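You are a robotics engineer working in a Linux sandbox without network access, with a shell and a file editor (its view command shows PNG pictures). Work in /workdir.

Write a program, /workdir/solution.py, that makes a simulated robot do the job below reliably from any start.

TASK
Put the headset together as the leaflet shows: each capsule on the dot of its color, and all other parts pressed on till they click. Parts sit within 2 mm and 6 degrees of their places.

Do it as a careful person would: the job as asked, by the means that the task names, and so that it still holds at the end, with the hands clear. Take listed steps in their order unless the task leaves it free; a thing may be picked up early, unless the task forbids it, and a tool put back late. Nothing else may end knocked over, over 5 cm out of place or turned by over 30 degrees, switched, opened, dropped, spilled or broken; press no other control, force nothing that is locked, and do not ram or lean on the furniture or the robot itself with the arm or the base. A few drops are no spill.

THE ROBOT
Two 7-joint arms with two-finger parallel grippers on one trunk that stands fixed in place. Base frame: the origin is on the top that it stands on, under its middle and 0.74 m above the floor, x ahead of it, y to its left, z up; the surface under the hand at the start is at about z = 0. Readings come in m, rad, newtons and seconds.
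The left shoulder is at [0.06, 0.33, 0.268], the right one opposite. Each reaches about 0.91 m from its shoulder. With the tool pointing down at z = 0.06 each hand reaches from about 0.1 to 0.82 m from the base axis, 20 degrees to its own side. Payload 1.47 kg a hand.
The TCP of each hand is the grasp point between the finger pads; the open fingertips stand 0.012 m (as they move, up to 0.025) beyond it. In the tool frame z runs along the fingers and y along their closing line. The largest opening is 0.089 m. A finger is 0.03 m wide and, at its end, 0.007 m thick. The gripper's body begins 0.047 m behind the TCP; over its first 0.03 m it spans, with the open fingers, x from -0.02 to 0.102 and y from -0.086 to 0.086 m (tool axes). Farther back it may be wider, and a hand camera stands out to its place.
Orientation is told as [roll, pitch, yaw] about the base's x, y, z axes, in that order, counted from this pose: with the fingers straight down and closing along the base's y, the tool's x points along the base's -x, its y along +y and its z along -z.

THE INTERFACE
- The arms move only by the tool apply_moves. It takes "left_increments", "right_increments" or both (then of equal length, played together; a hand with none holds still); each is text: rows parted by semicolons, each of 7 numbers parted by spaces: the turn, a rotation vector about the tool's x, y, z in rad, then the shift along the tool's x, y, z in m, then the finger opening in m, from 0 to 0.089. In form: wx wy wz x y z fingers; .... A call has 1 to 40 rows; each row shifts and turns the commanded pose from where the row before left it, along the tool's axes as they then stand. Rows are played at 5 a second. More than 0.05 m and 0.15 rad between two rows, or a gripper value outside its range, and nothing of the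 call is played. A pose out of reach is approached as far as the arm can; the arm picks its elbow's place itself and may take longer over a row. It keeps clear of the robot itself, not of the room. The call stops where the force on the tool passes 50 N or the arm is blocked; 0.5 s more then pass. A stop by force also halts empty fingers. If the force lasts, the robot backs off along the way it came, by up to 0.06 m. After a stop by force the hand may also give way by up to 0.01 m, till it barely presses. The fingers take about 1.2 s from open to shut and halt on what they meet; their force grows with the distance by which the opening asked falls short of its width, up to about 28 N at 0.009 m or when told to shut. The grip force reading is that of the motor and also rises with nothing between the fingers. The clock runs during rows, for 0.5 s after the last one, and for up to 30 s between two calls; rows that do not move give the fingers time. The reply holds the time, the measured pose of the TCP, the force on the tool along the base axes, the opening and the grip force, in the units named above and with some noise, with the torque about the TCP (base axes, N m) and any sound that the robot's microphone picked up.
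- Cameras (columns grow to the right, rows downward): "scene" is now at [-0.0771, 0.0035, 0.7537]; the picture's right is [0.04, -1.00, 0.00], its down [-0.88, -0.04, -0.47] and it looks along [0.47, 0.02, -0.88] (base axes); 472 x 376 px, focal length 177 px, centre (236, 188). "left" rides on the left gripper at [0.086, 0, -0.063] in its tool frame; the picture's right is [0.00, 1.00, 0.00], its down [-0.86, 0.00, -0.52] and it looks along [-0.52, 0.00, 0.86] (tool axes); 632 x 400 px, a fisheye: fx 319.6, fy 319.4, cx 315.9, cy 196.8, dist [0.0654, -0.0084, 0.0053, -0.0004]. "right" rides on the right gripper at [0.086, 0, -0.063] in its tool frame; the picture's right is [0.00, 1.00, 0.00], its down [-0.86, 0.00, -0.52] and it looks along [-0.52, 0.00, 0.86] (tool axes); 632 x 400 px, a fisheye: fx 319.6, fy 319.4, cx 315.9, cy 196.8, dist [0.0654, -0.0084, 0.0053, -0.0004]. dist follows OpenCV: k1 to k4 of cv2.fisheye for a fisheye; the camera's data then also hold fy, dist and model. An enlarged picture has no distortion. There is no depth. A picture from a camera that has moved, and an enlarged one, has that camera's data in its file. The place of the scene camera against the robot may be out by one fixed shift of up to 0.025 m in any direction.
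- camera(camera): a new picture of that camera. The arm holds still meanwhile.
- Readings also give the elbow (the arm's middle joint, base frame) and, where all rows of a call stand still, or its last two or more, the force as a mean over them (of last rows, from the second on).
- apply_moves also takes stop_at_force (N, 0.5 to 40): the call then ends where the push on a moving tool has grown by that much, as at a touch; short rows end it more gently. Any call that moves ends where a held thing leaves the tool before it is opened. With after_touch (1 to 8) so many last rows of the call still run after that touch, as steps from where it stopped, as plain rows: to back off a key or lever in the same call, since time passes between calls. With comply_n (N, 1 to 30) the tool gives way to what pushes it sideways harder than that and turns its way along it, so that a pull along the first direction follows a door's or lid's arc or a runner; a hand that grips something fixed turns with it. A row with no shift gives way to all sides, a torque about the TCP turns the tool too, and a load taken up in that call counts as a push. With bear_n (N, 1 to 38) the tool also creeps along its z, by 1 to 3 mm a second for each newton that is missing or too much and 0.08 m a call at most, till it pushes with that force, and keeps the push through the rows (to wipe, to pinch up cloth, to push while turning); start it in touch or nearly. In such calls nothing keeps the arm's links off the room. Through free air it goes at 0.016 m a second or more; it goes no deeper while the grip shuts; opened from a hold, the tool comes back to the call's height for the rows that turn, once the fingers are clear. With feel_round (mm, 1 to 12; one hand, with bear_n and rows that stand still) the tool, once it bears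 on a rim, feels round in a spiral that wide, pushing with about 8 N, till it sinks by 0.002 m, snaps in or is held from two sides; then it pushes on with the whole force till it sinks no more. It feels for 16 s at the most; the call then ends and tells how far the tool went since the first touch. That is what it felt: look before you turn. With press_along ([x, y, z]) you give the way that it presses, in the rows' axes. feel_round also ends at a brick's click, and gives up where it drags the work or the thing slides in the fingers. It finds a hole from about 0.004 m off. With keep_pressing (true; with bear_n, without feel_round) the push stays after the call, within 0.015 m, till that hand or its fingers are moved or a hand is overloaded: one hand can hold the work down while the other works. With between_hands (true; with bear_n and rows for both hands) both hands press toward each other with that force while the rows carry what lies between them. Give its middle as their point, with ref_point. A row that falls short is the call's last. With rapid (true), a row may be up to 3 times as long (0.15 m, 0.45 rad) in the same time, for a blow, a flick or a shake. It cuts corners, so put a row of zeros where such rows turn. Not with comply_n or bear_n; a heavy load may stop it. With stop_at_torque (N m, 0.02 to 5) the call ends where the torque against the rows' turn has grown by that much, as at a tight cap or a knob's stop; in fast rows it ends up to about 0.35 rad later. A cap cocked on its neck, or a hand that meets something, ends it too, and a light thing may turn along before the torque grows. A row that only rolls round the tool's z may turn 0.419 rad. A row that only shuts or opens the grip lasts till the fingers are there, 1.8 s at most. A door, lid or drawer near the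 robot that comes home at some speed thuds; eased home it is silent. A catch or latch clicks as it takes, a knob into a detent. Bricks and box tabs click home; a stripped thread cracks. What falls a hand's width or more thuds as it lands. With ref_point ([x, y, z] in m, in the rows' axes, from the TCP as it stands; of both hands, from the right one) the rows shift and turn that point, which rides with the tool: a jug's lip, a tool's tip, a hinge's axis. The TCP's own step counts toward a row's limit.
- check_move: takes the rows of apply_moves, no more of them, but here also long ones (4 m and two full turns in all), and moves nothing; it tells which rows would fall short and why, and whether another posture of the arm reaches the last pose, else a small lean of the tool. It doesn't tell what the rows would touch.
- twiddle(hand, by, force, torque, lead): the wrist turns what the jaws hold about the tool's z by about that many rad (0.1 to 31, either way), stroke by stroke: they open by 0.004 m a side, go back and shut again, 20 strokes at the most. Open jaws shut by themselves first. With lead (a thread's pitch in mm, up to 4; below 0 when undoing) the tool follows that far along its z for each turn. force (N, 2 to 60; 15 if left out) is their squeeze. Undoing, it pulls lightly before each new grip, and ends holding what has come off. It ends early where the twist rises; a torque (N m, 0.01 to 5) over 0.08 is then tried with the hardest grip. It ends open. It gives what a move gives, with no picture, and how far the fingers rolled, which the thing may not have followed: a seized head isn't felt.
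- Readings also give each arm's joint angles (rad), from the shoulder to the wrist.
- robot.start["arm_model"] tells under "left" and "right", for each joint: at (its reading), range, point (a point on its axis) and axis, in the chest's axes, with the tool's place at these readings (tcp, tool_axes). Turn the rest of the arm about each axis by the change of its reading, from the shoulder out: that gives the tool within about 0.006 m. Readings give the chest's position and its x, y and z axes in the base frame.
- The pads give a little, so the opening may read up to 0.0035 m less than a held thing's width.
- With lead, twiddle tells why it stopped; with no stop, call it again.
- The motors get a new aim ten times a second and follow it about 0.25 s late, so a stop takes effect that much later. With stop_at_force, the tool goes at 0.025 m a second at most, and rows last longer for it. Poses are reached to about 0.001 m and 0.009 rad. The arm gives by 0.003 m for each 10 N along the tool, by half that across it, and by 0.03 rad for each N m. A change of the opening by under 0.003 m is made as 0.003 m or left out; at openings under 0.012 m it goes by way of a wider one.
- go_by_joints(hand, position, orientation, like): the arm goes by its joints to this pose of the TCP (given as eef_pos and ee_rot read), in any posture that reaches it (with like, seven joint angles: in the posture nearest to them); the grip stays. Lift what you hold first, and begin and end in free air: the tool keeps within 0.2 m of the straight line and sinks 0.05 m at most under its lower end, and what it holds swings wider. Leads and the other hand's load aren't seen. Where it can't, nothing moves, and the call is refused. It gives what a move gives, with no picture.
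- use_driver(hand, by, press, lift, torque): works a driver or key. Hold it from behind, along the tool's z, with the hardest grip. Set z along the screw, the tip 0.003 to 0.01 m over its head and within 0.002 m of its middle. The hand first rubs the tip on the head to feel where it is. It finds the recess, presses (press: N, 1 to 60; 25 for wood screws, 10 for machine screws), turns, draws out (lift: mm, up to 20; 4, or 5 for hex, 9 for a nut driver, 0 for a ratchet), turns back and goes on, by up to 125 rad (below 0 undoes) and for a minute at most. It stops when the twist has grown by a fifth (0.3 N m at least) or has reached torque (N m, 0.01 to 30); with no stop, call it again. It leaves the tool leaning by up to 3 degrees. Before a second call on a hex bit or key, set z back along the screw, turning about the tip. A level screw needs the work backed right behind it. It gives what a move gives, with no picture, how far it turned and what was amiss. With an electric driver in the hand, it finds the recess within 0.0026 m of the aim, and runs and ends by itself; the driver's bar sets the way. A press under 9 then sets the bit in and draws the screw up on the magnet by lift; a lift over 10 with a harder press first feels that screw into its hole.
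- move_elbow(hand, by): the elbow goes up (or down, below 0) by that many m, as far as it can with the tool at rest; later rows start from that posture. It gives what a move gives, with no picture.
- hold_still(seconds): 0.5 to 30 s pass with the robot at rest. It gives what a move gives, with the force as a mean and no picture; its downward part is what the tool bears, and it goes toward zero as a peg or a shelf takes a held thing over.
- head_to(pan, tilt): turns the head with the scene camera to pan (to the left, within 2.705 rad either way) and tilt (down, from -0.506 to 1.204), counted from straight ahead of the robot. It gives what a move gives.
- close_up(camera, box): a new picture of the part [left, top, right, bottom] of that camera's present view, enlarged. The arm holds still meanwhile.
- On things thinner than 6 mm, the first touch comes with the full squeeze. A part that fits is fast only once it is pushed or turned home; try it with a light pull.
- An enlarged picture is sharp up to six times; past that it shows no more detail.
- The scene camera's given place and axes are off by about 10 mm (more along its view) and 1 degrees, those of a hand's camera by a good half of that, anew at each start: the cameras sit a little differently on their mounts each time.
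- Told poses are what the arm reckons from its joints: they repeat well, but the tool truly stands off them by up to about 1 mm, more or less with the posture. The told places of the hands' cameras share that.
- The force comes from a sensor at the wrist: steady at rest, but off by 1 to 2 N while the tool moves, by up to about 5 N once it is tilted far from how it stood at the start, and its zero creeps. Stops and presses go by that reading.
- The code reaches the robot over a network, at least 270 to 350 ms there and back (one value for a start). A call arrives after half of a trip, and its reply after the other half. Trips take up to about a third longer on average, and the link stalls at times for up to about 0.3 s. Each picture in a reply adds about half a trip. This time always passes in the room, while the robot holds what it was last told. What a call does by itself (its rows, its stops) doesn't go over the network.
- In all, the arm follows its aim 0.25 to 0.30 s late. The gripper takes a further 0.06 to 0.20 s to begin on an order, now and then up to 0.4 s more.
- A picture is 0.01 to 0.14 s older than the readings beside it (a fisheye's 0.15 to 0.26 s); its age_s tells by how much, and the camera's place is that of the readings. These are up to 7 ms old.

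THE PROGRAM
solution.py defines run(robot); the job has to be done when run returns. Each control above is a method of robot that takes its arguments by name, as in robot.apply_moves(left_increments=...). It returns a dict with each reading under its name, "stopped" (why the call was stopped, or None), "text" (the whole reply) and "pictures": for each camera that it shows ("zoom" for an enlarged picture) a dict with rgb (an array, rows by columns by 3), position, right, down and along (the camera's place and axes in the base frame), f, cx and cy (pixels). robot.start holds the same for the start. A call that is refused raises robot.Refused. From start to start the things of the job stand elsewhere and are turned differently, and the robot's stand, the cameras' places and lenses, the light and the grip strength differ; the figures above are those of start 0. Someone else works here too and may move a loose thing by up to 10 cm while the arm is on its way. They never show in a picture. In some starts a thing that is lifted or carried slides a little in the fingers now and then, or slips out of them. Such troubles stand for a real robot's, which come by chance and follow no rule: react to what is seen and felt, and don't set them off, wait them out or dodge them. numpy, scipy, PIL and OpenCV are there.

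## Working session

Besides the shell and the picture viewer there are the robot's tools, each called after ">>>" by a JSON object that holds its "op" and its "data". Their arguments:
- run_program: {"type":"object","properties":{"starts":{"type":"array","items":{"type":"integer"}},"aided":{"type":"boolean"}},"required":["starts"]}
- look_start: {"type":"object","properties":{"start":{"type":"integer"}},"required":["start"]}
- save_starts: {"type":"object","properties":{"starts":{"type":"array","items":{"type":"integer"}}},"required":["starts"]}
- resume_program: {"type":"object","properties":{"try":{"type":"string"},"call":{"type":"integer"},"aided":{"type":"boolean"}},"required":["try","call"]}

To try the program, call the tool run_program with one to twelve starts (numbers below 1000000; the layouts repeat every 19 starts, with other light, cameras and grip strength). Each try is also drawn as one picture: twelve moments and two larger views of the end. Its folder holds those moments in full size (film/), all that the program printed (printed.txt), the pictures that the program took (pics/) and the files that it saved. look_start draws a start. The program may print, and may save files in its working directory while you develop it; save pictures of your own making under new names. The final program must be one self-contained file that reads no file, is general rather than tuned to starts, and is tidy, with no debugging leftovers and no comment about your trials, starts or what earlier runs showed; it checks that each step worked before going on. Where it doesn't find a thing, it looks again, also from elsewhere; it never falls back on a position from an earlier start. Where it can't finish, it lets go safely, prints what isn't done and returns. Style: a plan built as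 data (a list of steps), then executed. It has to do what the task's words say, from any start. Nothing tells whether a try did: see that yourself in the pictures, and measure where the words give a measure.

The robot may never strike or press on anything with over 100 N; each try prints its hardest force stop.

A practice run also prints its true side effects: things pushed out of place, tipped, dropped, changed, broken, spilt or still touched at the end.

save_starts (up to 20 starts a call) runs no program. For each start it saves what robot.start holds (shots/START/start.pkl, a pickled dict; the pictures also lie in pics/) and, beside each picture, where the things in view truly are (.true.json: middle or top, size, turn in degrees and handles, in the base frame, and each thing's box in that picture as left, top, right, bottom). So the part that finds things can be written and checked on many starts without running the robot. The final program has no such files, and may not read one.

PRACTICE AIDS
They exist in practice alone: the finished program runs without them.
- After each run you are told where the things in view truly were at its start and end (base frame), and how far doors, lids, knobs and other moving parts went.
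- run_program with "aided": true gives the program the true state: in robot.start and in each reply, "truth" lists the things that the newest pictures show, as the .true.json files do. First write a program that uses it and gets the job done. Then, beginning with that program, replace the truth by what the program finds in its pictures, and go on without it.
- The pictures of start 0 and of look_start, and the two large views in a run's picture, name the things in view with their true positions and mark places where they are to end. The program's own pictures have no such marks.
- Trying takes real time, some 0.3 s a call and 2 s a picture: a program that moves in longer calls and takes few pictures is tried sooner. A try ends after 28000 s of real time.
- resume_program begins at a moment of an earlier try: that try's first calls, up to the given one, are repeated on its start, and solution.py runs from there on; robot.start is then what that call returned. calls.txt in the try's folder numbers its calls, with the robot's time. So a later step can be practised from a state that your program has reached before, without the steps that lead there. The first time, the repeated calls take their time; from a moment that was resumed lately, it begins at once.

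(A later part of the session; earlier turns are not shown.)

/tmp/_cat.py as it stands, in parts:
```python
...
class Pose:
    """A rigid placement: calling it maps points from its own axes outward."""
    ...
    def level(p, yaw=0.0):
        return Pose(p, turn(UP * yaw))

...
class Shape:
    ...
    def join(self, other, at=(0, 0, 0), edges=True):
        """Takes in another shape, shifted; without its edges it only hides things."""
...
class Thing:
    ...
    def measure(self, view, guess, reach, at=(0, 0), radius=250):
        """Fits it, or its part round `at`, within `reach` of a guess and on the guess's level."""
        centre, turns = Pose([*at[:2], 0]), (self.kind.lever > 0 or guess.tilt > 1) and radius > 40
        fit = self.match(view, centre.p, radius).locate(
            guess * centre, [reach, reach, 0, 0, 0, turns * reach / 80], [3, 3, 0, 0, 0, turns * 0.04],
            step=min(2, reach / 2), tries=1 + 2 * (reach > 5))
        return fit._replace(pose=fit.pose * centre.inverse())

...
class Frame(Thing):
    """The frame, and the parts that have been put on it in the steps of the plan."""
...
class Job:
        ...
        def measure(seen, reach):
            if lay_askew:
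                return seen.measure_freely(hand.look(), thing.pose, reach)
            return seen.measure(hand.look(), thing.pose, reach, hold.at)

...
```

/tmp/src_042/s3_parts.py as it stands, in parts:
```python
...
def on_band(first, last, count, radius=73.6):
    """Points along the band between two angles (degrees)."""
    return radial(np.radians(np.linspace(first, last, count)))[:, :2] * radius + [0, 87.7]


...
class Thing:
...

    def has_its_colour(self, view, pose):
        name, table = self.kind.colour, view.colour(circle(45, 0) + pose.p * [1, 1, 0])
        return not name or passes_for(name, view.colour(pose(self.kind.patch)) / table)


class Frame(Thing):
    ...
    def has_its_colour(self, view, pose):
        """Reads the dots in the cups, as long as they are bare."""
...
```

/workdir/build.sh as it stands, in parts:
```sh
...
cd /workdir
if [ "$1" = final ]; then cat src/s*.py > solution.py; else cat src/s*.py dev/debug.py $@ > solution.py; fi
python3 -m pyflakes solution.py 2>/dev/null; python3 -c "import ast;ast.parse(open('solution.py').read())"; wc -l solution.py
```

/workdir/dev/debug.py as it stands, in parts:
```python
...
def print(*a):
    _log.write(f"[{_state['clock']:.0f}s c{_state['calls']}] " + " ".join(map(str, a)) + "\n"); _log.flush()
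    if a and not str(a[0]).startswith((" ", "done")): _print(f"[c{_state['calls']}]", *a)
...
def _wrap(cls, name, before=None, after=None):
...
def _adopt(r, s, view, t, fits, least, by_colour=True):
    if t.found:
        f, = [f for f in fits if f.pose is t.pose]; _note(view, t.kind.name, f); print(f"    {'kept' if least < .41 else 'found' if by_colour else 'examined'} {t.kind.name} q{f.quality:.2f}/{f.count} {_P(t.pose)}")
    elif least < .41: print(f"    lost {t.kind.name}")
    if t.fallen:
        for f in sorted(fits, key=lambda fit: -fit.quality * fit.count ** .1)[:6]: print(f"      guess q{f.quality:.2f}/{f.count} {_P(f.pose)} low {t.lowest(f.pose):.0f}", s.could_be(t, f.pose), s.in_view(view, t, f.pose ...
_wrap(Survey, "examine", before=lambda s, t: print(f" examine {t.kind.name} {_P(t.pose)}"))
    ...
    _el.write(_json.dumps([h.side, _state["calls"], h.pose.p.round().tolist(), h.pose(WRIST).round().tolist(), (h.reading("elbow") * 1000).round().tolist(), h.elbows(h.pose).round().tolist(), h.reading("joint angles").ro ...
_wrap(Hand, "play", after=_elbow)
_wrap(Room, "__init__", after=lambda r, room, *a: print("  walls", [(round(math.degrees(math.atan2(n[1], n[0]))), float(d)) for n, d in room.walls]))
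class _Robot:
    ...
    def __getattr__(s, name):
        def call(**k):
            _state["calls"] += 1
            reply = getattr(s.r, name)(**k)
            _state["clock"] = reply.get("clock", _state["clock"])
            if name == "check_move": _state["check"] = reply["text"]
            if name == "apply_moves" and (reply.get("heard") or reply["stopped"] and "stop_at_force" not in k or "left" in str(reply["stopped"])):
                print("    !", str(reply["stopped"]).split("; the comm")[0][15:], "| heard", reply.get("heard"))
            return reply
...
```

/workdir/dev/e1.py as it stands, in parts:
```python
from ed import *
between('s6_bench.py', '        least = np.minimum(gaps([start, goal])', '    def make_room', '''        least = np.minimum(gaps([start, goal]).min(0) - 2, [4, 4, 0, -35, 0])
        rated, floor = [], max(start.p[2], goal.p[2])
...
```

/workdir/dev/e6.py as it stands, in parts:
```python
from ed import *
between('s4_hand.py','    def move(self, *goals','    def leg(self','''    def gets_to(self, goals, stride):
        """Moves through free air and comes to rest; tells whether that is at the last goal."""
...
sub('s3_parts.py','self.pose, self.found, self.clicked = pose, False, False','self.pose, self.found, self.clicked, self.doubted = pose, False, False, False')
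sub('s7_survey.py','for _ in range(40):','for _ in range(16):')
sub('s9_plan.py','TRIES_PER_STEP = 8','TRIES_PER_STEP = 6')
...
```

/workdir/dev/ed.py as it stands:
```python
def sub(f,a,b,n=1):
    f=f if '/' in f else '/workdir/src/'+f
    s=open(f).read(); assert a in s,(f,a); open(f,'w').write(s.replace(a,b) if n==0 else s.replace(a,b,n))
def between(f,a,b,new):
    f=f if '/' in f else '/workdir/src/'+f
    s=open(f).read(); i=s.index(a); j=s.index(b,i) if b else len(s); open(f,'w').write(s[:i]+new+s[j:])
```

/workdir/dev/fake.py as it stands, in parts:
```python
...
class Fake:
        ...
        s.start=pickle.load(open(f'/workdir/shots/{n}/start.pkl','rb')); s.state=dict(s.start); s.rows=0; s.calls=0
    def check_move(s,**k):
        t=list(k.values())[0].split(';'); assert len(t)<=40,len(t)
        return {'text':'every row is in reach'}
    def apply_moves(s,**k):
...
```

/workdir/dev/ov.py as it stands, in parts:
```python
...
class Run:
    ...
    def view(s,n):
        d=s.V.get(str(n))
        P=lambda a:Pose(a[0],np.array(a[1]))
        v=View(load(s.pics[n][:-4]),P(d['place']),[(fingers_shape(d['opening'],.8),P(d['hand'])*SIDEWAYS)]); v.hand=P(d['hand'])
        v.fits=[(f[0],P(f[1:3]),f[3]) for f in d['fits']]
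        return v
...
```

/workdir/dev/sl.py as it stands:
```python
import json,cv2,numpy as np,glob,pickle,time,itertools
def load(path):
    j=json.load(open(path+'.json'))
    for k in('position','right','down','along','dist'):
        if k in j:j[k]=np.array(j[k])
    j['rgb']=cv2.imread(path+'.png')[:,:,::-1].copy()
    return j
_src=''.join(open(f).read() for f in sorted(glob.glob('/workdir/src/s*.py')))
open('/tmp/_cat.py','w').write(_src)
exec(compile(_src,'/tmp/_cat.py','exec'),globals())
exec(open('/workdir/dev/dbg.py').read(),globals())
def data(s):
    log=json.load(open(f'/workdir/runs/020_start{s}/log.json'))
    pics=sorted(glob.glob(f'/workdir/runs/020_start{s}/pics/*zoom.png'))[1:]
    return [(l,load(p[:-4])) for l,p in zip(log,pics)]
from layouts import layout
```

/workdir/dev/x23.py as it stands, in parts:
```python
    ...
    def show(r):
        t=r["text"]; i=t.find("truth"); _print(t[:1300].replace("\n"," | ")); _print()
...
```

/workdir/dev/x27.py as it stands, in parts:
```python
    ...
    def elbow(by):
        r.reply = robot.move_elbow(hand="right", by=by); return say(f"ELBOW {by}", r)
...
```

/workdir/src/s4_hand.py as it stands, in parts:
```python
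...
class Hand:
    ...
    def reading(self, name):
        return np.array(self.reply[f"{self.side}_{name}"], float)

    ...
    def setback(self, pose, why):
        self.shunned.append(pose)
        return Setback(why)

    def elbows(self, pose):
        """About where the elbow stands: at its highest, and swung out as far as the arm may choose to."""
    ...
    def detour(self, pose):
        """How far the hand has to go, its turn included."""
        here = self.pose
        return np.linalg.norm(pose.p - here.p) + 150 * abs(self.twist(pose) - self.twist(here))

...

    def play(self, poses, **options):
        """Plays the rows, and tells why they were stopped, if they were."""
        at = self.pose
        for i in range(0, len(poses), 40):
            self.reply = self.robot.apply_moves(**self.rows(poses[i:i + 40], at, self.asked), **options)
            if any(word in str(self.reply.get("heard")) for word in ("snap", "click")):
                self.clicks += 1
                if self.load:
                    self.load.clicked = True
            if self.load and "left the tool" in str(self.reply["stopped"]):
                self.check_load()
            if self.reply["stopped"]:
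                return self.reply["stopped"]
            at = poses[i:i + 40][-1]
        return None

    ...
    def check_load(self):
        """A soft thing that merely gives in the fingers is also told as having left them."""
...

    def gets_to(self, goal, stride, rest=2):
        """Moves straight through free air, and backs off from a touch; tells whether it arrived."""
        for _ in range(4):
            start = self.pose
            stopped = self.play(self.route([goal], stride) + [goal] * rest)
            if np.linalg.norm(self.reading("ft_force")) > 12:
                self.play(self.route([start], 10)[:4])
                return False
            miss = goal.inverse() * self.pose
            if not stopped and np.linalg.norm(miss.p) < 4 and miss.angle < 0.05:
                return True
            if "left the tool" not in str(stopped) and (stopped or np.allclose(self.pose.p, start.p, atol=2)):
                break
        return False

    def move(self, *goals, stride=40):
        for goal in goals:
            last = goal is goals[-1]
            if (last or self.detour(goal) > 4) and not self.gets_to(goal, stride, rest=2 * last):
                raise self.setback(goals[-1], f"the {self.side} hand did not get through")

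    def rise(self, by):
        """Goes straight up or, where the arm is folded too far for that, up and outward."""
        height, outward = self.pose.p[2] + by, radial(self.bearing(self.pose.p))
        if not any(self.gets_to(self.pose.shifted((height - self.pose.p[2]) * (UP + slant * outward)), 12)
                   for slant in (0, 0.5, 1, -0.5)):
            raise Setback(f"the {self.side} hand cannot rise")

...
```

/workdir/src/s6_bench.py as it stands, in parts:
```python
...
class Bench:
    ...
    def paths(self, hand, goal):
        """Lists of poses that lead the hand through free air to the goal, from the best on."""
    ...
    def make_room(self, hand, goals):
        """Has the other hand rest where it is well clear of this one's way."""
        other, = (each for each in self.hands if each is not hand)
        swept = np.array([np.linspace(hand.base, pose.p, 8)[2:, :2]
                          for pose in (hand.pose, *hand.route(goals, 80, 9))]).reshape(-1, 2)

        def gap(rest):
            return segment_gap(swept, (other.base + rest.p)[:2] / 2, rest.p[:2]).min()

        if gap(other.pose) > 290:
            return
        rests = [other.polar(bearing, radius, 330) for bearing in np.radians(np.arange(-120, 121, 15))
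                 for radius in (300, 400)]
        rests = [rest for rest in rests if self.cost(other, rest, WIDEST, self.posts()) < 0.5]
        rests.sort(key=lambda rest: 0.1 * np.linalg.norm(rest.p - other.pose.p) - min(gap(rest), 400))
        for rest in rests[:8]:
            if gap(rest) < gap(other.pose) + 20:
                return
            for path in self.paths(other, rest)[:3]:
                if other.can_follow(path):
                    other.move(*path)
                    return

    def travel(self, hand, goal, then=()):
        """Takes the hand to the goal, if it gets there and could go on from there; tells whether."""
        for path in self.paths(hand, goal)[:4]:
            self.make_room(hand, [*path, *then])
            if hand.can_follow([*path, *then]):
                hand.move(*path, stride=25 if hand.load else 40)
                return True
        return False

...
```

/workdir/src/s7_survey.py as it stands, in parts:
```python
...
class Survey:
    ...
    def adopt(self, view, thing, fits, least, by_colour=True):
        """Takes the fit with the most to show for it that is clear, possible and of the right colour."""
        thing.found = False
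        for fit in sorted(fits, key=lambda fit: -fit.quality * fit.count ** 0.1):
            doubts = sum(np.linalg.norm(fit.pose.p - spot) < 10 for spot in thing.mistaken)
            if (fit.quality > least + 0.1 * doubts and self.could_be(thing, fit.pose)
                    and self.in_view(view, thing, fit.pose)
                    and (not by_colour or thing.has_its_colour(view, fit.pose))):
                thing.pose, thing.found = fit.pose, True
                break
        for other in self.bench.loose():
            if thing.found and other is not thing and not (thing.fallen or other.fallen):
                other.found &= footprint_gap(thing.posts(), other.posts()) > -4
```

View /tmp/a.png

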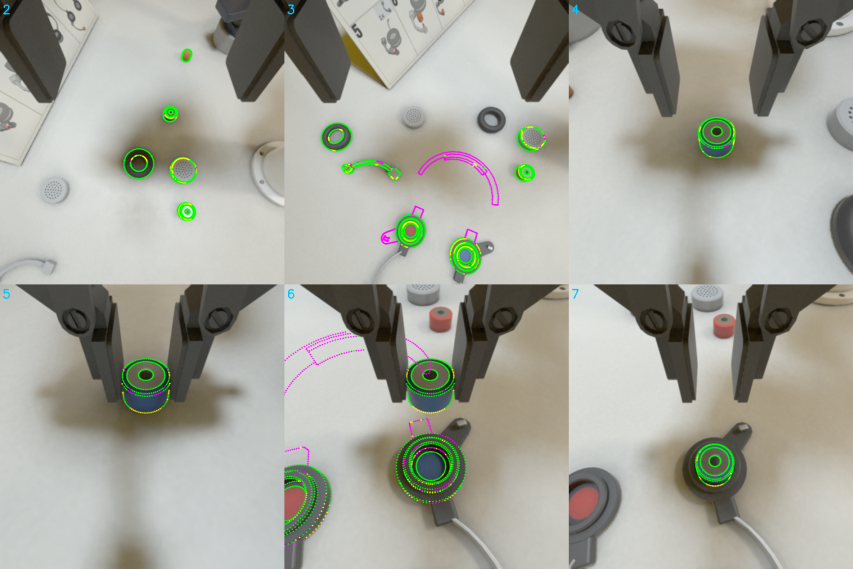

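```bash
cd /workdir; grep -h "found frame" runs/04[0-5]*/log.txt | awk '{print $5}' | sed 's/q//; s/\/.*//' | sort | uniq -c | tr '\n' ' '; echo; grep -h "fit frame r12" runs/04[0-5]*/log.txt | grep -o "q0.[0-9]*" | cut -c1-4 | sort | uniq -c; cat dev/ov.py; sed -n 1,58p src/s3_parts.py
```

```text
      3 0.52       1 0.53       2 0.54       2 0.55       1 0.56       6 0.57       5 0.58       4 0.59       6 0.60       8 0.61       4 0.62       6 0.63       8 0.64       8 0.65       2 0.66       3 0.67       1 0.68       1 0.69       1 0.71       6 0.72       6 0.74       8 0.75       1 0.77       3 0.78       2 0.79       1 0.80 
      2 q0.1
      2 q0.2
      5 q0.3
     21 q0.4
     76 q0.5
    172 q0.6
     60 q0.7
      2 q0.8
"""ov.py RUN cols scale n n n: overlays of the last fits in these pictures -> /tmp/a.png"""
import sys; sys.path.insert(0,'/workdir/dev')
from sl import *
KINDS={k.name:k for k in (BLUE_CAPSULE,RED_CAPSULE,GRILLE,CUSHION,FOAM,BOOM,FRAME)}
class Run:
    def __init__(s,name):
        s.dir=glob.glob(f'/workdir/runs/{name}')[0]; s.V=json.load(open(s.dir+'/views.json'))
        s.pics=sorted(glob.glob(s.dir+'/pics/*zoom.png'),key=lambda f:int(f.split('/')[-1].split('_')[0]))
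    def view(s,n):
        d=s.V.get(str(n))
        P=lambda a:Pose(a[0],np.array(a[1]))
        v=View(load(s.pics[n][:-4]),P(d['place']),[(fingers_shape(d['opening'],.8),P(d['hand'])*SIDEWAYS)]); v.hand=P(d['hand'])
        v.fits=[(f[0],P(f[1:3]),f[3]) for f in d['fits']]
        return v
    def held(s,n):
        for k in range(n,0,-1):
            for f in s.V.get(str(k),{'fits':[]})['fits']:
                if k<n and f[0] in KINDS and f[0]!='frame' and abs(f[1][2])<.5: return f[0]
def draw(v,items,tag='',dots=True):
    im=np.clip(255*(v.image/255.)**0.6,0,255).astype('u1')
    for shape,pose in items if dots else []:
        pts,tan=v.outline(shape,pose)
        if not len(pts): continue
        px,nr=v.trace(pts,tan,pose); off,cl=v.nearest_edges(px,nr,3)
        for p,o,c in zip(px,off,cl):
            cv2.circle(im,tuple((np.clip(p,-1e4,1e4)*16).round().astype(int).tolist()),18,(0,255,0) if abs(o)<1 and c>.4 else (255,255,0) if c>.4 else (255,0,255),-1,cv2.LINE_AA,4)
    im=cv2.resize(im[::-1,::-1],(632,632)); cv2.putText(im,tag,(5,30),0,.9,(0,200,255),2); return im
def sheet(ims,cols,scale=1,out='/tmp/a.png'):
    ims=ims+[ims[0]*0]*(-len(ims)%cols)
    cv2.imwrite(out,cv2.resize(np.vstack([np.hstack(ims[i:i+cols]) for i in range(0,len(ims),cols)])[:,:,::-1],None,fx=scale,fy=scale,interpolation=cv2.INTER_AREA))
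if __name__=='__main__':
    r=Run(sys.argv[1]); ims=[]
    for a in sys.argv[4:]:
        n=int(a.rstrip('r'))
        if a.endswith('r') or str(n) not in r.V:
            im=cv2.resize((255*(cv2.imread(r.pics[n])[::-1,::-1,::-1]/255.)**.6).astype('u1'),(632,632)); cv2.putText(im,str(n),(5,30),0,.9,(0,200,255),2); ims.append(im); continue
        v=r.view(n); last={(r.held(n) if k=='load' else k):(p*Pose(KINDS[r.held(n)].mounting.pivot).inverse() if k=='load' else p) for k,p,q in v.fits}
        ims.append(draw(v,[(KINDS[k].shape,p) for k,p in last.items()],str(n)))
    sheet(ims,int(sys.argv[2]),float(sys.argv[3]))
# ----------------------------------------------------------------------------
# The headset. The frame's origin lies between its cups, y runs toward the band;
# a loose part's origin is the middle of its underside (for the boom, of its block).
# ----------------------------------------------------------------------------

CUPS = [(-50, 0), (50, 0)]
PEG = (-84, -27.1)
PIN = (52, -73.7)
BOOM_ARM = [(-0.3, -6), (1.1, -22.45), (6.3, -38.5), (16.5, -53.25), (32.45, -65.9), (46, -71.3)]

CAPSULE_SHAPE = (Shape().lathe([(0, 0), (14, 0), (14, 15.9), (13, 16.9), (0, 16.9)])
                 .ring(10.5, 17.05).ring(4.1, 17.05, count=36))
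GRILLE_SHAPE = Shape().lathe([(0, 13.6), (20.1, 13.6), (20.1, 0.9), (21, 0), (23.5, 0), (23.5, 15.1),
                              (22, 16.6), (0, 16.6)])
CUSHION_SHAPE = Shape().lathe(
    [(25.1, 0), (26, 0), (27.55, 0.95), (27.95, 4.2), (28.7, 8.8), (28.15, 12.5), (27.15, 15.05),
     (25.2, 16.6), (22, 17), (19, 16.6), (16.55, 15.35), (16, 13.4), (16.15, 8.3), (25.1, 8.3)],
    smooth=range(1, 12))
FOAM_SHAPE = Shape().lathe([(0, 0), (9.5, 0), (10.45, 13.75), (9.55, 17.5), (8.45, 20.55),
                            (6.85, 22.3), (4.5, 23.4), (0, 23.4)], smooth=range(2, 7))
BOOM_SHAPE = (Shape().prism(rectangle(0, 0, 8, 8), 0, 12.9, 0.9, 0.6, crease=False)
              .prism(strip(BOOM_ARM, 2.9), 0, 8.8)
              .lathe([(0, 0), (8.5, 0), (8.5, 8.9), (7.5, 9.9), (4.45, 9.9), (4.45, 22.85),
                      (3.45, 23.85), (0, 23.85)], PIN, count=36))


def on_band(first, last, count, radius=73.6):
    """Points along the band between two angles (degrees)."""
    return radial(np.radians(np.linspace(first, last, count)))[:, :2] * radius + [0, 87.7]


def frame_shape():
    shape = Shape().prism(strip(on_band(6.5, 173.5, 15), 2.5), 0.3, 17.9, 2.5, 0.4, crease=False)
    shape.prism(strip(on_band(54, 126, 7, 68.2), 3), 0.5, 18.1, 2.5)
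    shape.prism([(-72.35, -4.9), (-89.55, -19.95), (-92.35, -23.55), (-93, -28.55), (-90.9, -33.1),
                 (-86.7, -35.8), (-81.45, -35.8), (-58.85, -20.9)], 0.6, 2, 1.1)
    shape.prism(rectangle(*PEG, 3.8, 2.4), 1, 9.4, 0.7, 0.5)
    for cup in CUPS:
        shape.lathe([(0, 0.4), (25.45, 0.4), (25.45, 8.3), (20, 8.9), (20, 12.7), (18.8, 13.9),
                     (15.45, 13.9), (14.45, 12.9), (14.45, 5.1), (0, 5.1)], cup)
        shape.ring(11, 5.15, cup)
        shape.prism(rectangle(cup[0], 29.7, 7.8, 9.7), -0.5, 8.2, bevel=0.9, crease=False)
    return shape


def posts_along(line, count, radius, top):
    line = np.array(line, float)
    at = np.linspace(0, len(line) - 1, count)
    xs, ys = (np.interp(at, np.arange(len(line)), values) for values in line.T)
    return [(x, y, radius, top) for x, y in zip(xs, ys)]


# Where to grip a thing: the middle of the pads (x, y, height of the fingertips), the hand's
# yaws, the thing's width there, the opening to ask for, and how unsafe the hold is.
Hold = namedtuple("Hold", "at yaws width squeeze risk", defaults=(0,))
# How a part goes on: the height of its underside when it is home, how far above that it may come
# to rest unpressed, the height from which it is lowered straight, from where the fingertips press
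# it, with which forces in turn, the opening at which a soft part is round enough to go on, and
```

```bash
cd /workdir/dev; cat > band.py <<'E'
from ov import *
out=[]
for d in sorted(glob.glob('/workdir/runs/04[025]_*')):
    r=Run(d.split('/')[-1])
    for n,V in r.V.items():
        fs=[f for f in V['fits'] if f[0]=='frame']
        if fs and V['hand'][0][2]>200:
            v=r.view(int(n)); p=Pose(fs[0][1],np.array(fs[0][2])); F=Frame(p)
            a=F.measure(v,p,1,(0,161),90); m=F.measure(v,p*Pose.level((0,0,0),np.pi),1,(0,161),90)
            out.append((round(a.quality,2),a.count,round(fs[0][3],2),round(m.quality,2),m.count,d[-12:],n))
out.sort()
for o in out[:14]: print(o)
print(len(out),np.percentile([o[0] for o in out],[10,50,90]))
print(sorted([(o[3],o[4]) for o in out])[-12:])
E
python3 band.py; cd ..; grep "fit frame r12" runs/04[025]*/log.txt | grep "q0.[0-3]\|q0.4[0-4]" | cut -c1-120
```

```text
(0.05, 236, 0.54, 0.0, 0, '045_start126', '3')
(0.11, 249, 0.53, 0.0, 0, '045_start102', '6')
(0.3, 236, 0.67, 0.04, 249, '/042_start94', '5')
(0.59, 206, 0.57, 0.08, 195, '/040_start75', '108')
(0.69, 233, 0.55, 0.13, 238, '/040_start69', '266')
(0.7, 249, 0.59, 0.04, 137, '/040_start75', '132')
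(0.71, 214, 0.67, 0.03, 107, '/042_start94', '3')
(0.73, 156, 0.74, 0.06, 239, '/042_start94', '2')
(0.73, 238, 0.57, 0.06, 202, '045_start119', '53')
(0.74, 140, 0.56, 0.09, 227, '/042_start70', '44')
(0.75, 220, 0.67, 0.0, 0, '/042_start76', '9')
(0.75, 235, 0.6, 0.04, 135, '/040_start75', '142')
(0.75, 236, 0.58, 0.07, 247, '/040_start75', '161')
(0.76, 133, 0.72, 0.05, 236, '/040_start75', '2')
158 [0.76 0.83 0.89]
[(0.14, 249), (0.15, 61), (0.15, 170), (0.15, 211), (0.15, 236), (0.16, 236), (0.17, 250), (0.17, 250), (0.22, 86), (0.25, 230), (0.26, 224), (0.27, 216)]
runs/040_start60/log.txt:[774s c389]     fit frame r12/250 q0.43/558 [397.2  32.   -0. ] y3.09 moved 6.2
runs/040_start69/log.txt:[987s c491]     fit frame r12/250 q0.30/175 [437.3 476.3   0. ] y-0.31 moved 15.1
runs/040_start75/log.txt:[82s c28]     fit frame r12/250 q0.10/395 [ 257.7 -279.     0. ] y3.00 moved 17.3
runs/042_start68/log.txt:[568s c308]     fit frame r12/250 q0.44/371 [424.4  65.7  -0. ] y0.17 moved 0.2
runs/045_start119/log.txt:[1036s c517]     fit frame r12/250 q0.43/314 [335.4 -53.3   0. ] y-2.79 moved 1.6
runs/045_start126/log.txt:[322s c160]     fit frame r12/250 q0.42/911 [432.5 457.4   0. ] y2.79 moved 1.9
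runs/045_start126/log.txt:[441s c227]     fit frame r12/250 q0.38/541 [437.4 460.    0. ] y2.79 moved 3.1
runs/045_start126/log.txt:[553s c272]     fit frame r12/250 q0.37/489 [437.3 460.    0. ] y-0.35 moved 0.6
runs/045_start126/log.txt:[729s c330]     fit frame r12/250 q0.20/331 [443.4 459.5  -0. ] y-0.38 moved 6.9
runs/045_start126/log.txt:[821s c368]     fit frame r12/250 q0.40/426 [437.6 460.1   0. ] y-0.35 moved 0.4
runs/045_start126/log.txt:[920s c407]     fit frame r12/250 q0.40/452 [437.2 460.3   0. ] y-0.35 moved 0.4
runs/045_start126/log.txt:[963s c433]     fit frame r12/250 q0.28/205 [438.1 459.9   0. ] y-0.33 moved 0.2
runs/045_start126/log.txt:[1004s c452]     fit frame r12/250 q0.17/125 [442.9 464.9   0. ] y-0.20 moved 3.3
runs/045_start126/log.txt:[1038s c467]     fit frame r12/250 q0.44/348 [437.9 459.4   0. ] y-0.34 moved 0.3
runs/045_start126/log.txt:[1614s c645]     fit frame r12/250 q0.38/428 [213.8 469.2   0. ] y-1.67 moved 0.1
runs/045_start126/log.txt:[1774s c712]     fit frame r12/250 q0.30/416 [214.1 469.2   0. ] y-1.67 moved 0.3
runs/045_start126/log.txt:[1914s c770]     fit frame r12/250 q0.40/609 [214.5 469.    0. ] y-1.67 moved 0.7
runs/045_start153/log.txt:[705s c378]     fit frame r12/250 q0.42/427 [337.5 188.7  -0. ] y-0.07 moved 3.4
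```

```bash
cd /workdir; python3 - <<'E'
import json,glob,numpy as np
for f in sorted(glob.glob('runs/045_*/elbow.txt')):
    rows=[json.loads(l) for l in open(f)]
    for side in('left','right'):
        R=[r for r in rows if r[0]==side]
        dev=np.array([np.hypot(*(np.array(r[4])-r[5][0])[:2]) for r in R]); j3=np.array([r[6][2] for r in R])
        print(f[9:-10],side,len(R),'dev50/90/max',np.percentile(dev,[50,90,100]).round(),'minz',min(r[4][2] for r in R),'j3:',' '.join(f'{v:.1f}' for v in j3[::max(1,len(R)//22)]))
E
```

```text
start100 left 80 dev50/90/max [30. 44. 66.] minz 520.0 j3: 0.3 0.1 0.4 0.5 0.5 0.5 0.4 0.4 0.5 0.5 0.4 0.4 0.4 0.6 0.5 0.6 0.6 0.4 0.3 0.4 0.5 0.4 0.5 0.5 0.4 0.3 0.0
start100 right 163 dev50/90/max [ 39. 169. 217.] minz 395.0 j3: 0.5 0.9 -0.4 0.1 0.2 0.2 0.2 0.2 0.2 0.2 -0.1 -0.1 0.3 0.3 0.5 0.5 0.5 0.4 -0.2 -0.1 -1.3 -1.9 -2.0 -0.9
start102 left 158 dev50/90/max [ 26. 236. 292.] minz 410.0 j3: -0.3 -0.1 0.2 0.6 0.3 0.3 0.2 0.4 0.4 0.5 0.3 0.3 -0.2 0.6 0.4 0.3 0.4 -0.2 0.1 -1.6 -1.7 -1.5 -1.0
start102 right 107 dev50/90/max [ 31. 109. 204.] minz 471.0 j3: -0.9 -0.9 -0.3 -1.1 -0.5 -0.7 -0.6 -0.2 -0.3 -0.3 -0.3 -0.2 -0.3 -0.7 -0.6 -0.3 -0.3 -0.3 -0.3 -0.5 -0.7 -0.7 -0.4 -0.4 -0.4 -0.4 -0.4
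start103 left 132 dev50/90/max [ 39.  92. 199.] minz 468.0 j3: -0.3 -0.8 -0.0 0.1 0.8 0.8 0.1 -0.2 0.5 0.8 0.3 0.2 0.3 0.3 0.3 -0.1 0.1 0.1 0.6 0.6 0.5 0.1
start103 right 194 dev50/90/max [ 23.  51. 183.] minz 479.0 j3: -0.8 -0.7 0.0 0.1 0.1 0.1 0.1 0.4 0.4 -0.5 0.3 0.3 0.3 0.2 0.2 0.2 0.2 -0.2 0.1 0.1 -0.3 -0.5 0.3 0.3 0.1
start107 left 258 dev50/90/max [ 24.  99. 254.] minz 413.0 j3: 0.4 -0.5 0.2 -0.0 0.1 0.1 0.0 0.2 0.4 0.0 0.0 0.1 0.1 0.4 -0.0 0.2 0.1 0.1 0.2 -0.1 0.6 1.6 0.5 0.5
start107 right 11 dev50/90/max [ 4. 88. 89.] minz 528.0 j3: 0.1 0.1 0.1 0.1 0.1 0.1 -0.0 -0.0 -0.0 0.4 0.4
start108 left 81 dev50/90/max [22. 40. 55.] minz 526.0 j3: -0.4 -0.5 -0.5 -0.1 -0.1 -0.1 0.3 0.2 0.2 0.2 0.3 0.2 0.2 0.2 0.2 0.3 0.3 0.2 0.2 0.2 -0.1 -0.1 -0.1 0.3 0.2 0.2 -0.3
start108 right 181 dev50/90/max [ 61. 278. 334.] minz 301.0 j3: -0.9 -0.6 -0.5 -0.8 -1.8 -0.7 -0.8 -0.7 -0.9 -0.8 -1.1 -0.8 -0.8 -1.3 -1.3 -1.3 -1.0 -1.0 -1.3 -0.7 -1.6 -1.5 -1.3
start119 left 192 dev50/90/max [129. 212. 217.] minz 428.0 j3: 0.3 -0.0 0.9 0.7 0.7 0.8 0.9 1.0 1.1 1.1 0.8 1.9 1.8 1.8 1.4 1.5 1.7 1.2 1.5 1.5 1.6 1.4 1.4 1.5
start119 right 201 dev50/90/max [ 71. 199. 320.] minz 383.0 j3: 0.8 -0.1 0.4 0.8 0.8 0.7 0.7 -0.4 0.0 0.4 0.4 0.5 0.6 0.6 0.1 -0.1 -1.3 -1.8 -1.8 -1.7 -1.9 -1.9 -1.3
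start126 left 535 dev50/90/max [150. 305. 428.] minz 141.0 j3: 0.7 0.3 0.3 0.5 0.3 0.3 0.2 0.4 0.8 1.6 2.3 1.9 1.6 1.8 1.5 2.0 1.8 1.9 1.8 2.3 1.7 2.5 2.0
start126 right 6 dev50/90/max [10. 13. 13.] minz 549.0 j3: 0.2 0.2 0.2 0.1 0.1 0.1
start134 left 269 dev50/90/max [ 30.  87. 280.] minz 412.0 j3: 0.5 -0.1 0.1 0.8 0.4 0.1 0.1 0.2 0.2 0.3 0.5 0.6 0.4 0.6 -0.1 0.5 0.1 0.8 -0.8 0.6 0.3 0.2 0.2
start134 right 97 dev50/90/max [44. 66. 86.] minz 487.0 j3: 0.1 0.1 0.6 0.8 0.8 0.8 0.4 0.5 0.5 0.7 0.6 0.7 0.6 0.5 0.4 0.5 0.5 0.6 0.6 0.7 0.6 0.6 0.7 0.6 0.3
start145 left 239 dev50/90/max [ 21.  59. 143.] minz 471.0 j3: 0.2 0.5 -0.0 0.0 0.1 0.0 0.2 0.4 0.4 0.0 0.3 0.1 0.0 0.3 -0.0 -0.0 0.1 0.1 0.2 -0.1 0.5 0.9 0.8 0.5
start145 right 9 dev50/90/max [12. 17. 19.] minz 555.0 j3: 0.1 0.1 0.1 0.1 -0.0 -0.0 0.2 0.2 0.1
start153 left 255 dev50/90/max [ 42.  88. 419.] minz 278.0 j3: 0.2 -0.7 0.4 -0.4 -0.7 -0.6 -0.4 -0.5 -0.8 -0.6 -0.4 -0.4 -0.4 -1.1 -0.6 -0.6 -0.3 -0.3 -0.5 -0.0 -0.2 -0.4 -0.6 -0.4
start153 right 52 dev50/90/max [35. 52. 54.] minz 486.0 j3: 0.1 0.1 -0.0 0.2 0.2 0.4 0.4 0.4 0.4 0.4 0.4 0.4 0.4 0.4 0.5 0.5 0.5 0.4 0.5 0.4 0.1 0.5 0.5 0.4 0.5 0.2
start96 left 279 dev50/90/max [ 32.  94. 228.] minz 428.0 j3: 0.4 -0.3 -0.4 -0.2 0.6 0.2 0.2 0.2 0.3 -0.1 0.2 0.4 -0.1 0.5 0.1 0.7 0.7 -0.4 0.6 0.2 0.2 0.3 0.3 0.2
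start96 right 124 dev50/90/max [114. 156. 237.] minz 445.0 j3: 0.2 0.2 1.3 1.3 2.0 2.0 2.0 2.1 2.1 2.0 1.9 2.1 2.2 2.2 2.2 2.2 0.9 1.1 1.1 0.8 0.9 0.9 0.8 0.9 0.8
start98 left 182 dev50/90/max [ 77. 139. 236.] minz 462.0 j3: 0.4 0.4 0.8 0.8 0.6 0.7 0.6 0.9 0.9 0.7 0.7 0.8 0.9 1.0 1.0 1.4 2.0 2.1 2.0 0.4 1.2 1.0 1.0
start98 right 75 dev50/90/max [ 16. 148. 197.] minz 473.0 j3: -0.8 0.3 0.6 0.1 -0.4 -0.4 -0.6 -0.6 -0.0 -0.1 -0.1 -0.1 -0.1 -0.1 -0.1 -0.4 -0.4 -0.4 -0.3 -0.1 -0.1 -0.1 -0.1 -0.1 -0.1
```

```bash
cd /workdir; python3 - <<'E'
import json,glob,numpy as np
for f in sorted(glob.glob('runs/045_*/elbow.txt')):
    if '126' in f: continue
    rows=[json.loads(l) for l in open(f)]
    for side,by in(('left',330),('right',-330)):
        R=[r for r in rows if r[0]==side]
        dev=np.array([np.hypot(*(np.array(r[4])-r[5][0])[:2]) for r in R])
        def d(r): w=np.array(r[3][:2])-[60,by]; return f'b{np.degrees(np.arctan2(w[1],w[0])):.0f} r{np.hypot(*w):.0f} z{r[2][2]:.0f} j{r[6][:4]}'
        for i in range(1,len(R)):
            if dev[i]-dev[i-1]>85: print(f[9:-10],side[0],R[i][1],f'{dev[i-1]:.0f}->{dev[i]:.0f}',d(R[i-1]),'=>',d(R[i]))
E
grep "frame" runs/045_start102/log.txt | head -12 | cut -c1-120; cd dev; python3 ov.py 045_start102 2 0.6 6 7; cp /tmp/a.png /tmp/b.png; python3 ov.py 042_start94 2 0.6 3 5; python3 -c "
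import cv2,numpy as np; cv2.imwrite('/tmp/a.png',np.hstack([cv2.imread('/tmp/b.png'),cv2.imread('/tmp/a.png')]))"
```

```text
start100 r 25 95->217 b19 r418 z300 j[-0.79, -0.4, 0.93, 2.13] => b71 r277 z299 j[0.21, -0.99, 0.66, 2.44]
start100 r 293 28->211 b-22 r199 z75 j[-0.46, -0.8, 0.12, 3.16] => b-22 r199 z29 j[0.44, -0.99, -1.31, 3.09]
start102 l 276 31->210 b11 r204 z73 j[-0.28, -0.76, 0.14, 3.14] => b11 r203 z28 j[0.66, -0.97, -1.32, 3.08]
start102 l 327 194->292 b-15 r400 z330 j[1.73, -0.76, -1.02, 1.98] => b30 r297 z331 j[0.95, -1.18, -0.74, 2.22]
start102 r 28 48->199 b20 r337 z300 j[0.7, -0.48, -0.3, 2.33] => b33 r307 z301 j[1.62, -0.89, -0.72, 2.45]
start102 r 44 67->204 b65 r531 z300 j[2.07, 0.33, -1.08, 1.66] => b29 r277 z299 j[1.48, -0.96, -0.63, 2.44]
start102 r 182 6->123 b57 r446 z331 j[1.2, -0.11, -0.18, 1.87] => b-0 r301 z329 j[0.7, -0.72, -0.48, 2.28]
start102 r 283 8->144 b57 r448 z331 j[1.27, -0.11, -0.26, 1.86] => b0 r300 z331 j[0.82, -0.76, -0.54, 2.27]
start103 r 19 51->183 b45 r533 z299 j[1.59, 0.27, -0.9, 1.65] => b8 r275 z299 j[1.03, -0.92, -0.58, 2.45]
start103 r 137 10->144 b45 r301 z330 j[0.73, -0.61, 0.04, 2.29] => b-45 r301 z331 j[0.03, -0.76, -0.55, 2.27]
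start107 l 36 114->250 b105 r399 z330 j[-0.72, -0.48, -0.88, 2.01] => b140 r216 z330 j[-1.39, -1.17, -0.53, 2.45]
start108 r 29 29->199 b65 r533 z300 j[1.67, 0.21, -0.57, 1.66] => b-11 r280 z298 j[0.78, -0.94, -0.63, 2.43]
start108 r 154 32->176 b52 r425 z95 j[1.87, 0.12, -0.96, 2.38] => b-5 r263 z96 j[0.78, -0.8, -0.98, 2.88]
start108 r 222 83->234 b52 r432 z330 j[2.09, -0.34, -1.0, 1.91] => b15 r299 z331 j[1.48, -0.98, -0.71, 2.24]
start108 r 236 234->334 b15 r299 z330 j[1.49, -0.98, -0.72, 2.24] => b-60 r301 z331 j[0.67, -1.37, -0.72, 2.17]
start119 l 44 3->113 b-1 r417 z300 j[0.07, -0.21, -0.02, 2.11] => b-52 r338 z299 j[0.13, -0.61, 0.6, 2.28]
start119 l 459 34->126 b-12 r282 z72 j[-0.18, 0.04, 0.6, 2.76] => b-53 r348 z103 j[-0.22, -0.47, 1.18, 2.62]
start119 r 347 67->219 b-23 r200 z74 j[-0.64, -0.82, 0.39, 3.14] => b-23 r198 z29 j[0.45, -1.05, -1.33, 3.09]
start119 r 427 195->318 b55 r473 z330 j[2.82, -0.84, -1.28, 1.76] => b-30 r301 z332 j[1.11, -1.29, -0.74, 2.19]
start134 l 395 10->96 b13 r531 z100 j[-0.26, 0.36, 0.04, 1.96] => b-60 r300 z98 j[0.33, -0.47, 0.78, 2.79]
start96 l 396 13->101 b12 r529 z99 j[-0.31, 0.36, 0.1, 1.97] => b-49 r271 z98 j[0.25, -0.58, 0.68, 2.88]
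start96 r 63 75->163 b67 r529 z300 j[0.19, 0.36, 1.18, 1.61] => b47 r424 z300 j[-0.78, 0.61, 1.89, 2.13]
start96 r 120 101->207 b72 r330 z73 j[0.17, -0.37, 1.17, 2.71] => b63 r254 z72 j[-0.43, -0.72, 1.8, 2.67]
start98 l 180 17->156 b-46 r405 z95 j[-0.3, 0.02, 1.11, 2.46] => b-79 r342 z95 j[0.16, -0.57, 1.26, 2.63]
start98 l 309 83->230 b-32 r498 z356 j[-0.66, 0.35, 1.48, 1.58] => b30 r301 z356 j[-2.42, 0.96, 2.44, 2.16]
start98 r 21 79->185 b11 r277 z300 j[-0.22, -0.74, 0.28, 2.44] => b72 r278 z298 j[0.34, -0.91, 0.6, 2.44]
[35s c14]     found frame q0.75/1614 [346.7  59.   -0. ] y-2.90
[70s c26]     kept frame q0.68/723 [349.6  60.3   0. ] y-2.90
[78s c30]     lost frame
[78s c30]   missing: ['frame', 'grille']
[90s c34]     found frame q0.53/1624 [348.6  58.3   0. ] y0.24
[109s c42]     lost frame
[109s c42]   missing: ['frame', 'grille']
[121s c46]     found frame q0.72/1225 [347.7  58.8  -0. ] y-2.91
[121s c46] done: lay out frame
[165s c69]     fit frame r12/250 q0.71/1290 [348.6  59.4  -0. ] y-2.90 moved 1.1
[165s c69]     fit frame r1/20.0 q0.64/358 [348.6  59.4  -0. ] y-2.90 moved 0.0
[208s c97]     fit frame r12/250 q0.73/815 [348.5  59.5  -0. ] y-2.90 moved 0.2
```

View /tmp/a.png

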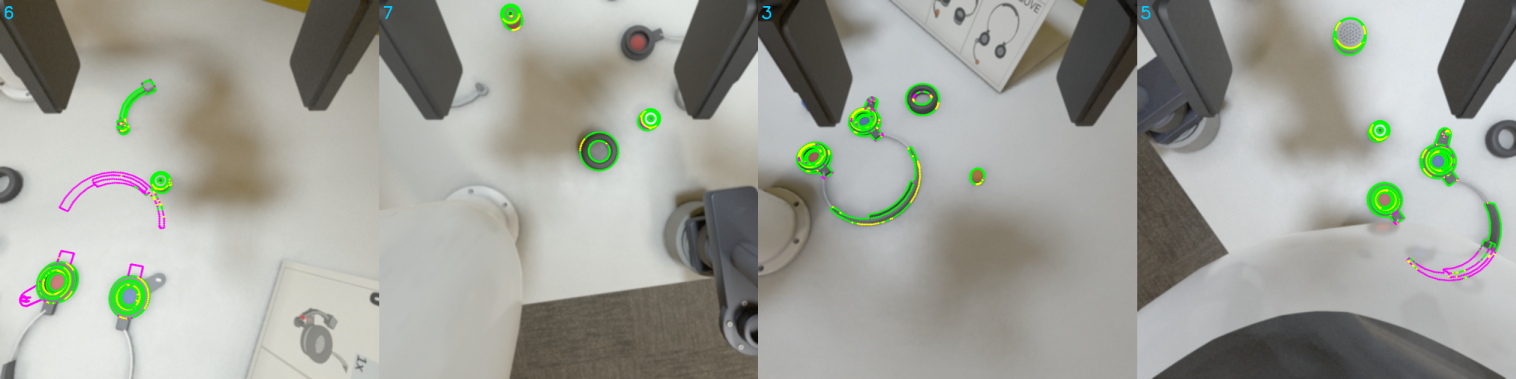

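```bash
cd /workdir; cat > /tmp/e91.py <<'E'
from ed import *
sub('s4_hand.py','''    def play(self, poses, **options):
        """Plays the rows, and tells why they were stopped, if they were."""
        at = self.pose
        for i in range(0, len(poses), 40):
            self.reply = self.robot.apply_moves(**self.rows(poses[i:i + 40], at, self.asked), **options)
            if any(word in str(self.reply.get("heard")) for word in ("snap", "click")):
                self.clicks += 1
                if self.load:
                    self.load.clicked = True
            if self.load and "left the tool" in str(self.reply["stopped"]):
                self.check_load()
            if self.reply["stopped"]:
''','''    def take_in(self, reply):
        self.reply = reply
        if any(word in str(reply.get("heard")) for word in ("snap", "click")):
            self.clicks += 1
            if self.load:
                self.load.clicked = True
        if self.load and "left the tool" in str(reply["stopped"]):
            self.check_load()

    def play(self, poses, **options):
        """Plays the rows, and tells why they were stopped, if they were."""
        at = self.pose
        for i in range(0, len(poses), 40):
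            self.take_in(self.robot.apply_moves(**self.rows(poses[i:i + 40], at, self.asked), **options))
            if self.reply["stopped"]:
''')
between('s4_hand.py','    def move(self, *goals','    def rise(self','''    def move(self, goal, stride=40, rest=2, bound_for=None):
        if not self.gets_to(goal, stride, rest):
            raise self.setback(bound_for or goal, f"the {self.side} hand did not get through")

    def raise_elbow(self):
        """Left to itself, the elbow drifts ever farther out to one side."""
        if math.dist(self.reading("elbow")[:2] * 1000, self.elbows(self.pose)[0, :2]) > 70:
            self.take_in(self.robot.move_elbow(hand=self.side, by=0.2))

    def follow(self, path):
        for goal in path:
            last = goal is path[-1]
            if last or self.detour(goal) > 4:
                self.raise_elbow()
                self.move(goal, 25 if self.load else 40, 2 * last, path[-1])

''')
sub('s4_hand.py','def gets_to(self, goal, stride, rest=2):','def gets_to(self, goal, stride, rest=2):')
sub('s6_bench.py','other.move(*path)','other.follow(path)')
sub('s6_bench.py','hand.move(*path, stride=25 if hand.load else 40)','hand.follow(path)')
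sub('s6_bench.py','''tells whether."""
        for path in self.paths(hand, goal)[:4]:''','''tells whether."""
        hand.raise_elbow()
        for path in self.paths(hand, goal)[:4]:''')
sub('s3_parts.py','''    def has_its_colour(self, view, pose):
        name,''','''    def looks_right(self, view, pose):
        name,''')
sub('s3_parts.py','''    def has_its_colour(self, view, pose):
        """Reads the dots in the cups, as long as they are bare."""
        if self.parts:
''','''    def looks_right(self, view, pose):
        """The cups alone fit either way round, so the band has to show. Reads the dots, if bare."""
        if self.measure(view, pose, 1, on_band(90, 90, 1)[0], 90).quality < 0.4:
            return False
        if self.parts:
''')
sub('s7_survey.py','thing.has_its_colour','thing.looks_right')
E
cd dev; PYTHONPATH=.:$PYTHONPATH python3 /tmp/e91.py; sed -i 's/has_its_colour/looks_right/g' debug.py fake.py; python3 - <<'E'
s=open('fake.py').read()
s=s.replace("    def check_move(s,**k):","    def move_elbow(s,**k): return s.state\n    def check_move(s,**k):")
open('fake.py','w').write(s)
s=open('debug.py').read()
s=s.replace('_wrap(Hand, "play", after=_elbow)','_wrap(Hand, "take_in", after=_elbow)')
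s=s.replace('''            if name == "check_move"''','''            if name == "move_elbow": print("    elbow", k["hand"], np.array(reply[k["hand"] + "_elbow"]) * 1000, np.array(reply[k["hand"] + "_joint angles"]), reply["stopped"] or "")
            if name == "check_move"''')
open('debug.py','w').write(s)
E
cd ..; grep -n "\.move(\|by_colour" src/*.py; ./build.sh; cd dev; python3 fake.py 12
```

```text
src/s4_hand.py:233:                self.move(goal, 25 if self.load else 40, 2 * last, path[-1])
src/s4_hand.py:265:        self.move(goal.at_height(self.pose.p[2]))
src/s4_hand.py:272:        self.move(goal)
src/s4_hand.py:276:                self.move(self.pose.shifted(np.round(miss) * (abs(miss) > 0.6)))
src/s4_hand.py:295:            self.move(Pose.level(self.pose.p, self.pose.yaw - 0.2 * np.sign(self.twist(self.pose))))
src/s7_survey.py:99:        self.adopt(view, thing, self.settled(view, thing, guesses), 0.45, by_colour=False)
src/s7_survey.py:131:    def adopt(self, view, thing, fits, least, by_colour=True):
src/s7_survey.py:138:                    and (not by_colour or thing.looks_right(view, fit.pose))):
1997 solution.py
12 tiles 3 calls 242 rows 1133 cpu 25: | l0.1 l0.1 l0.1 | SHIFT red capsule l0.8* l0.8* ->[307. 334.] l0.1 l0.0 l0.0 | SHIFT grille l0.8* l0.8* ->[245. 184.] l0.1 l0.0 l0.0 | l0.3 l0.0 l0.0 | l0.0 l0.3 l0.0 | l0.3 l0.3 l0.0 | l1.1 l2.5 l1.3 | l0.4 l0.3 l0.1
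```

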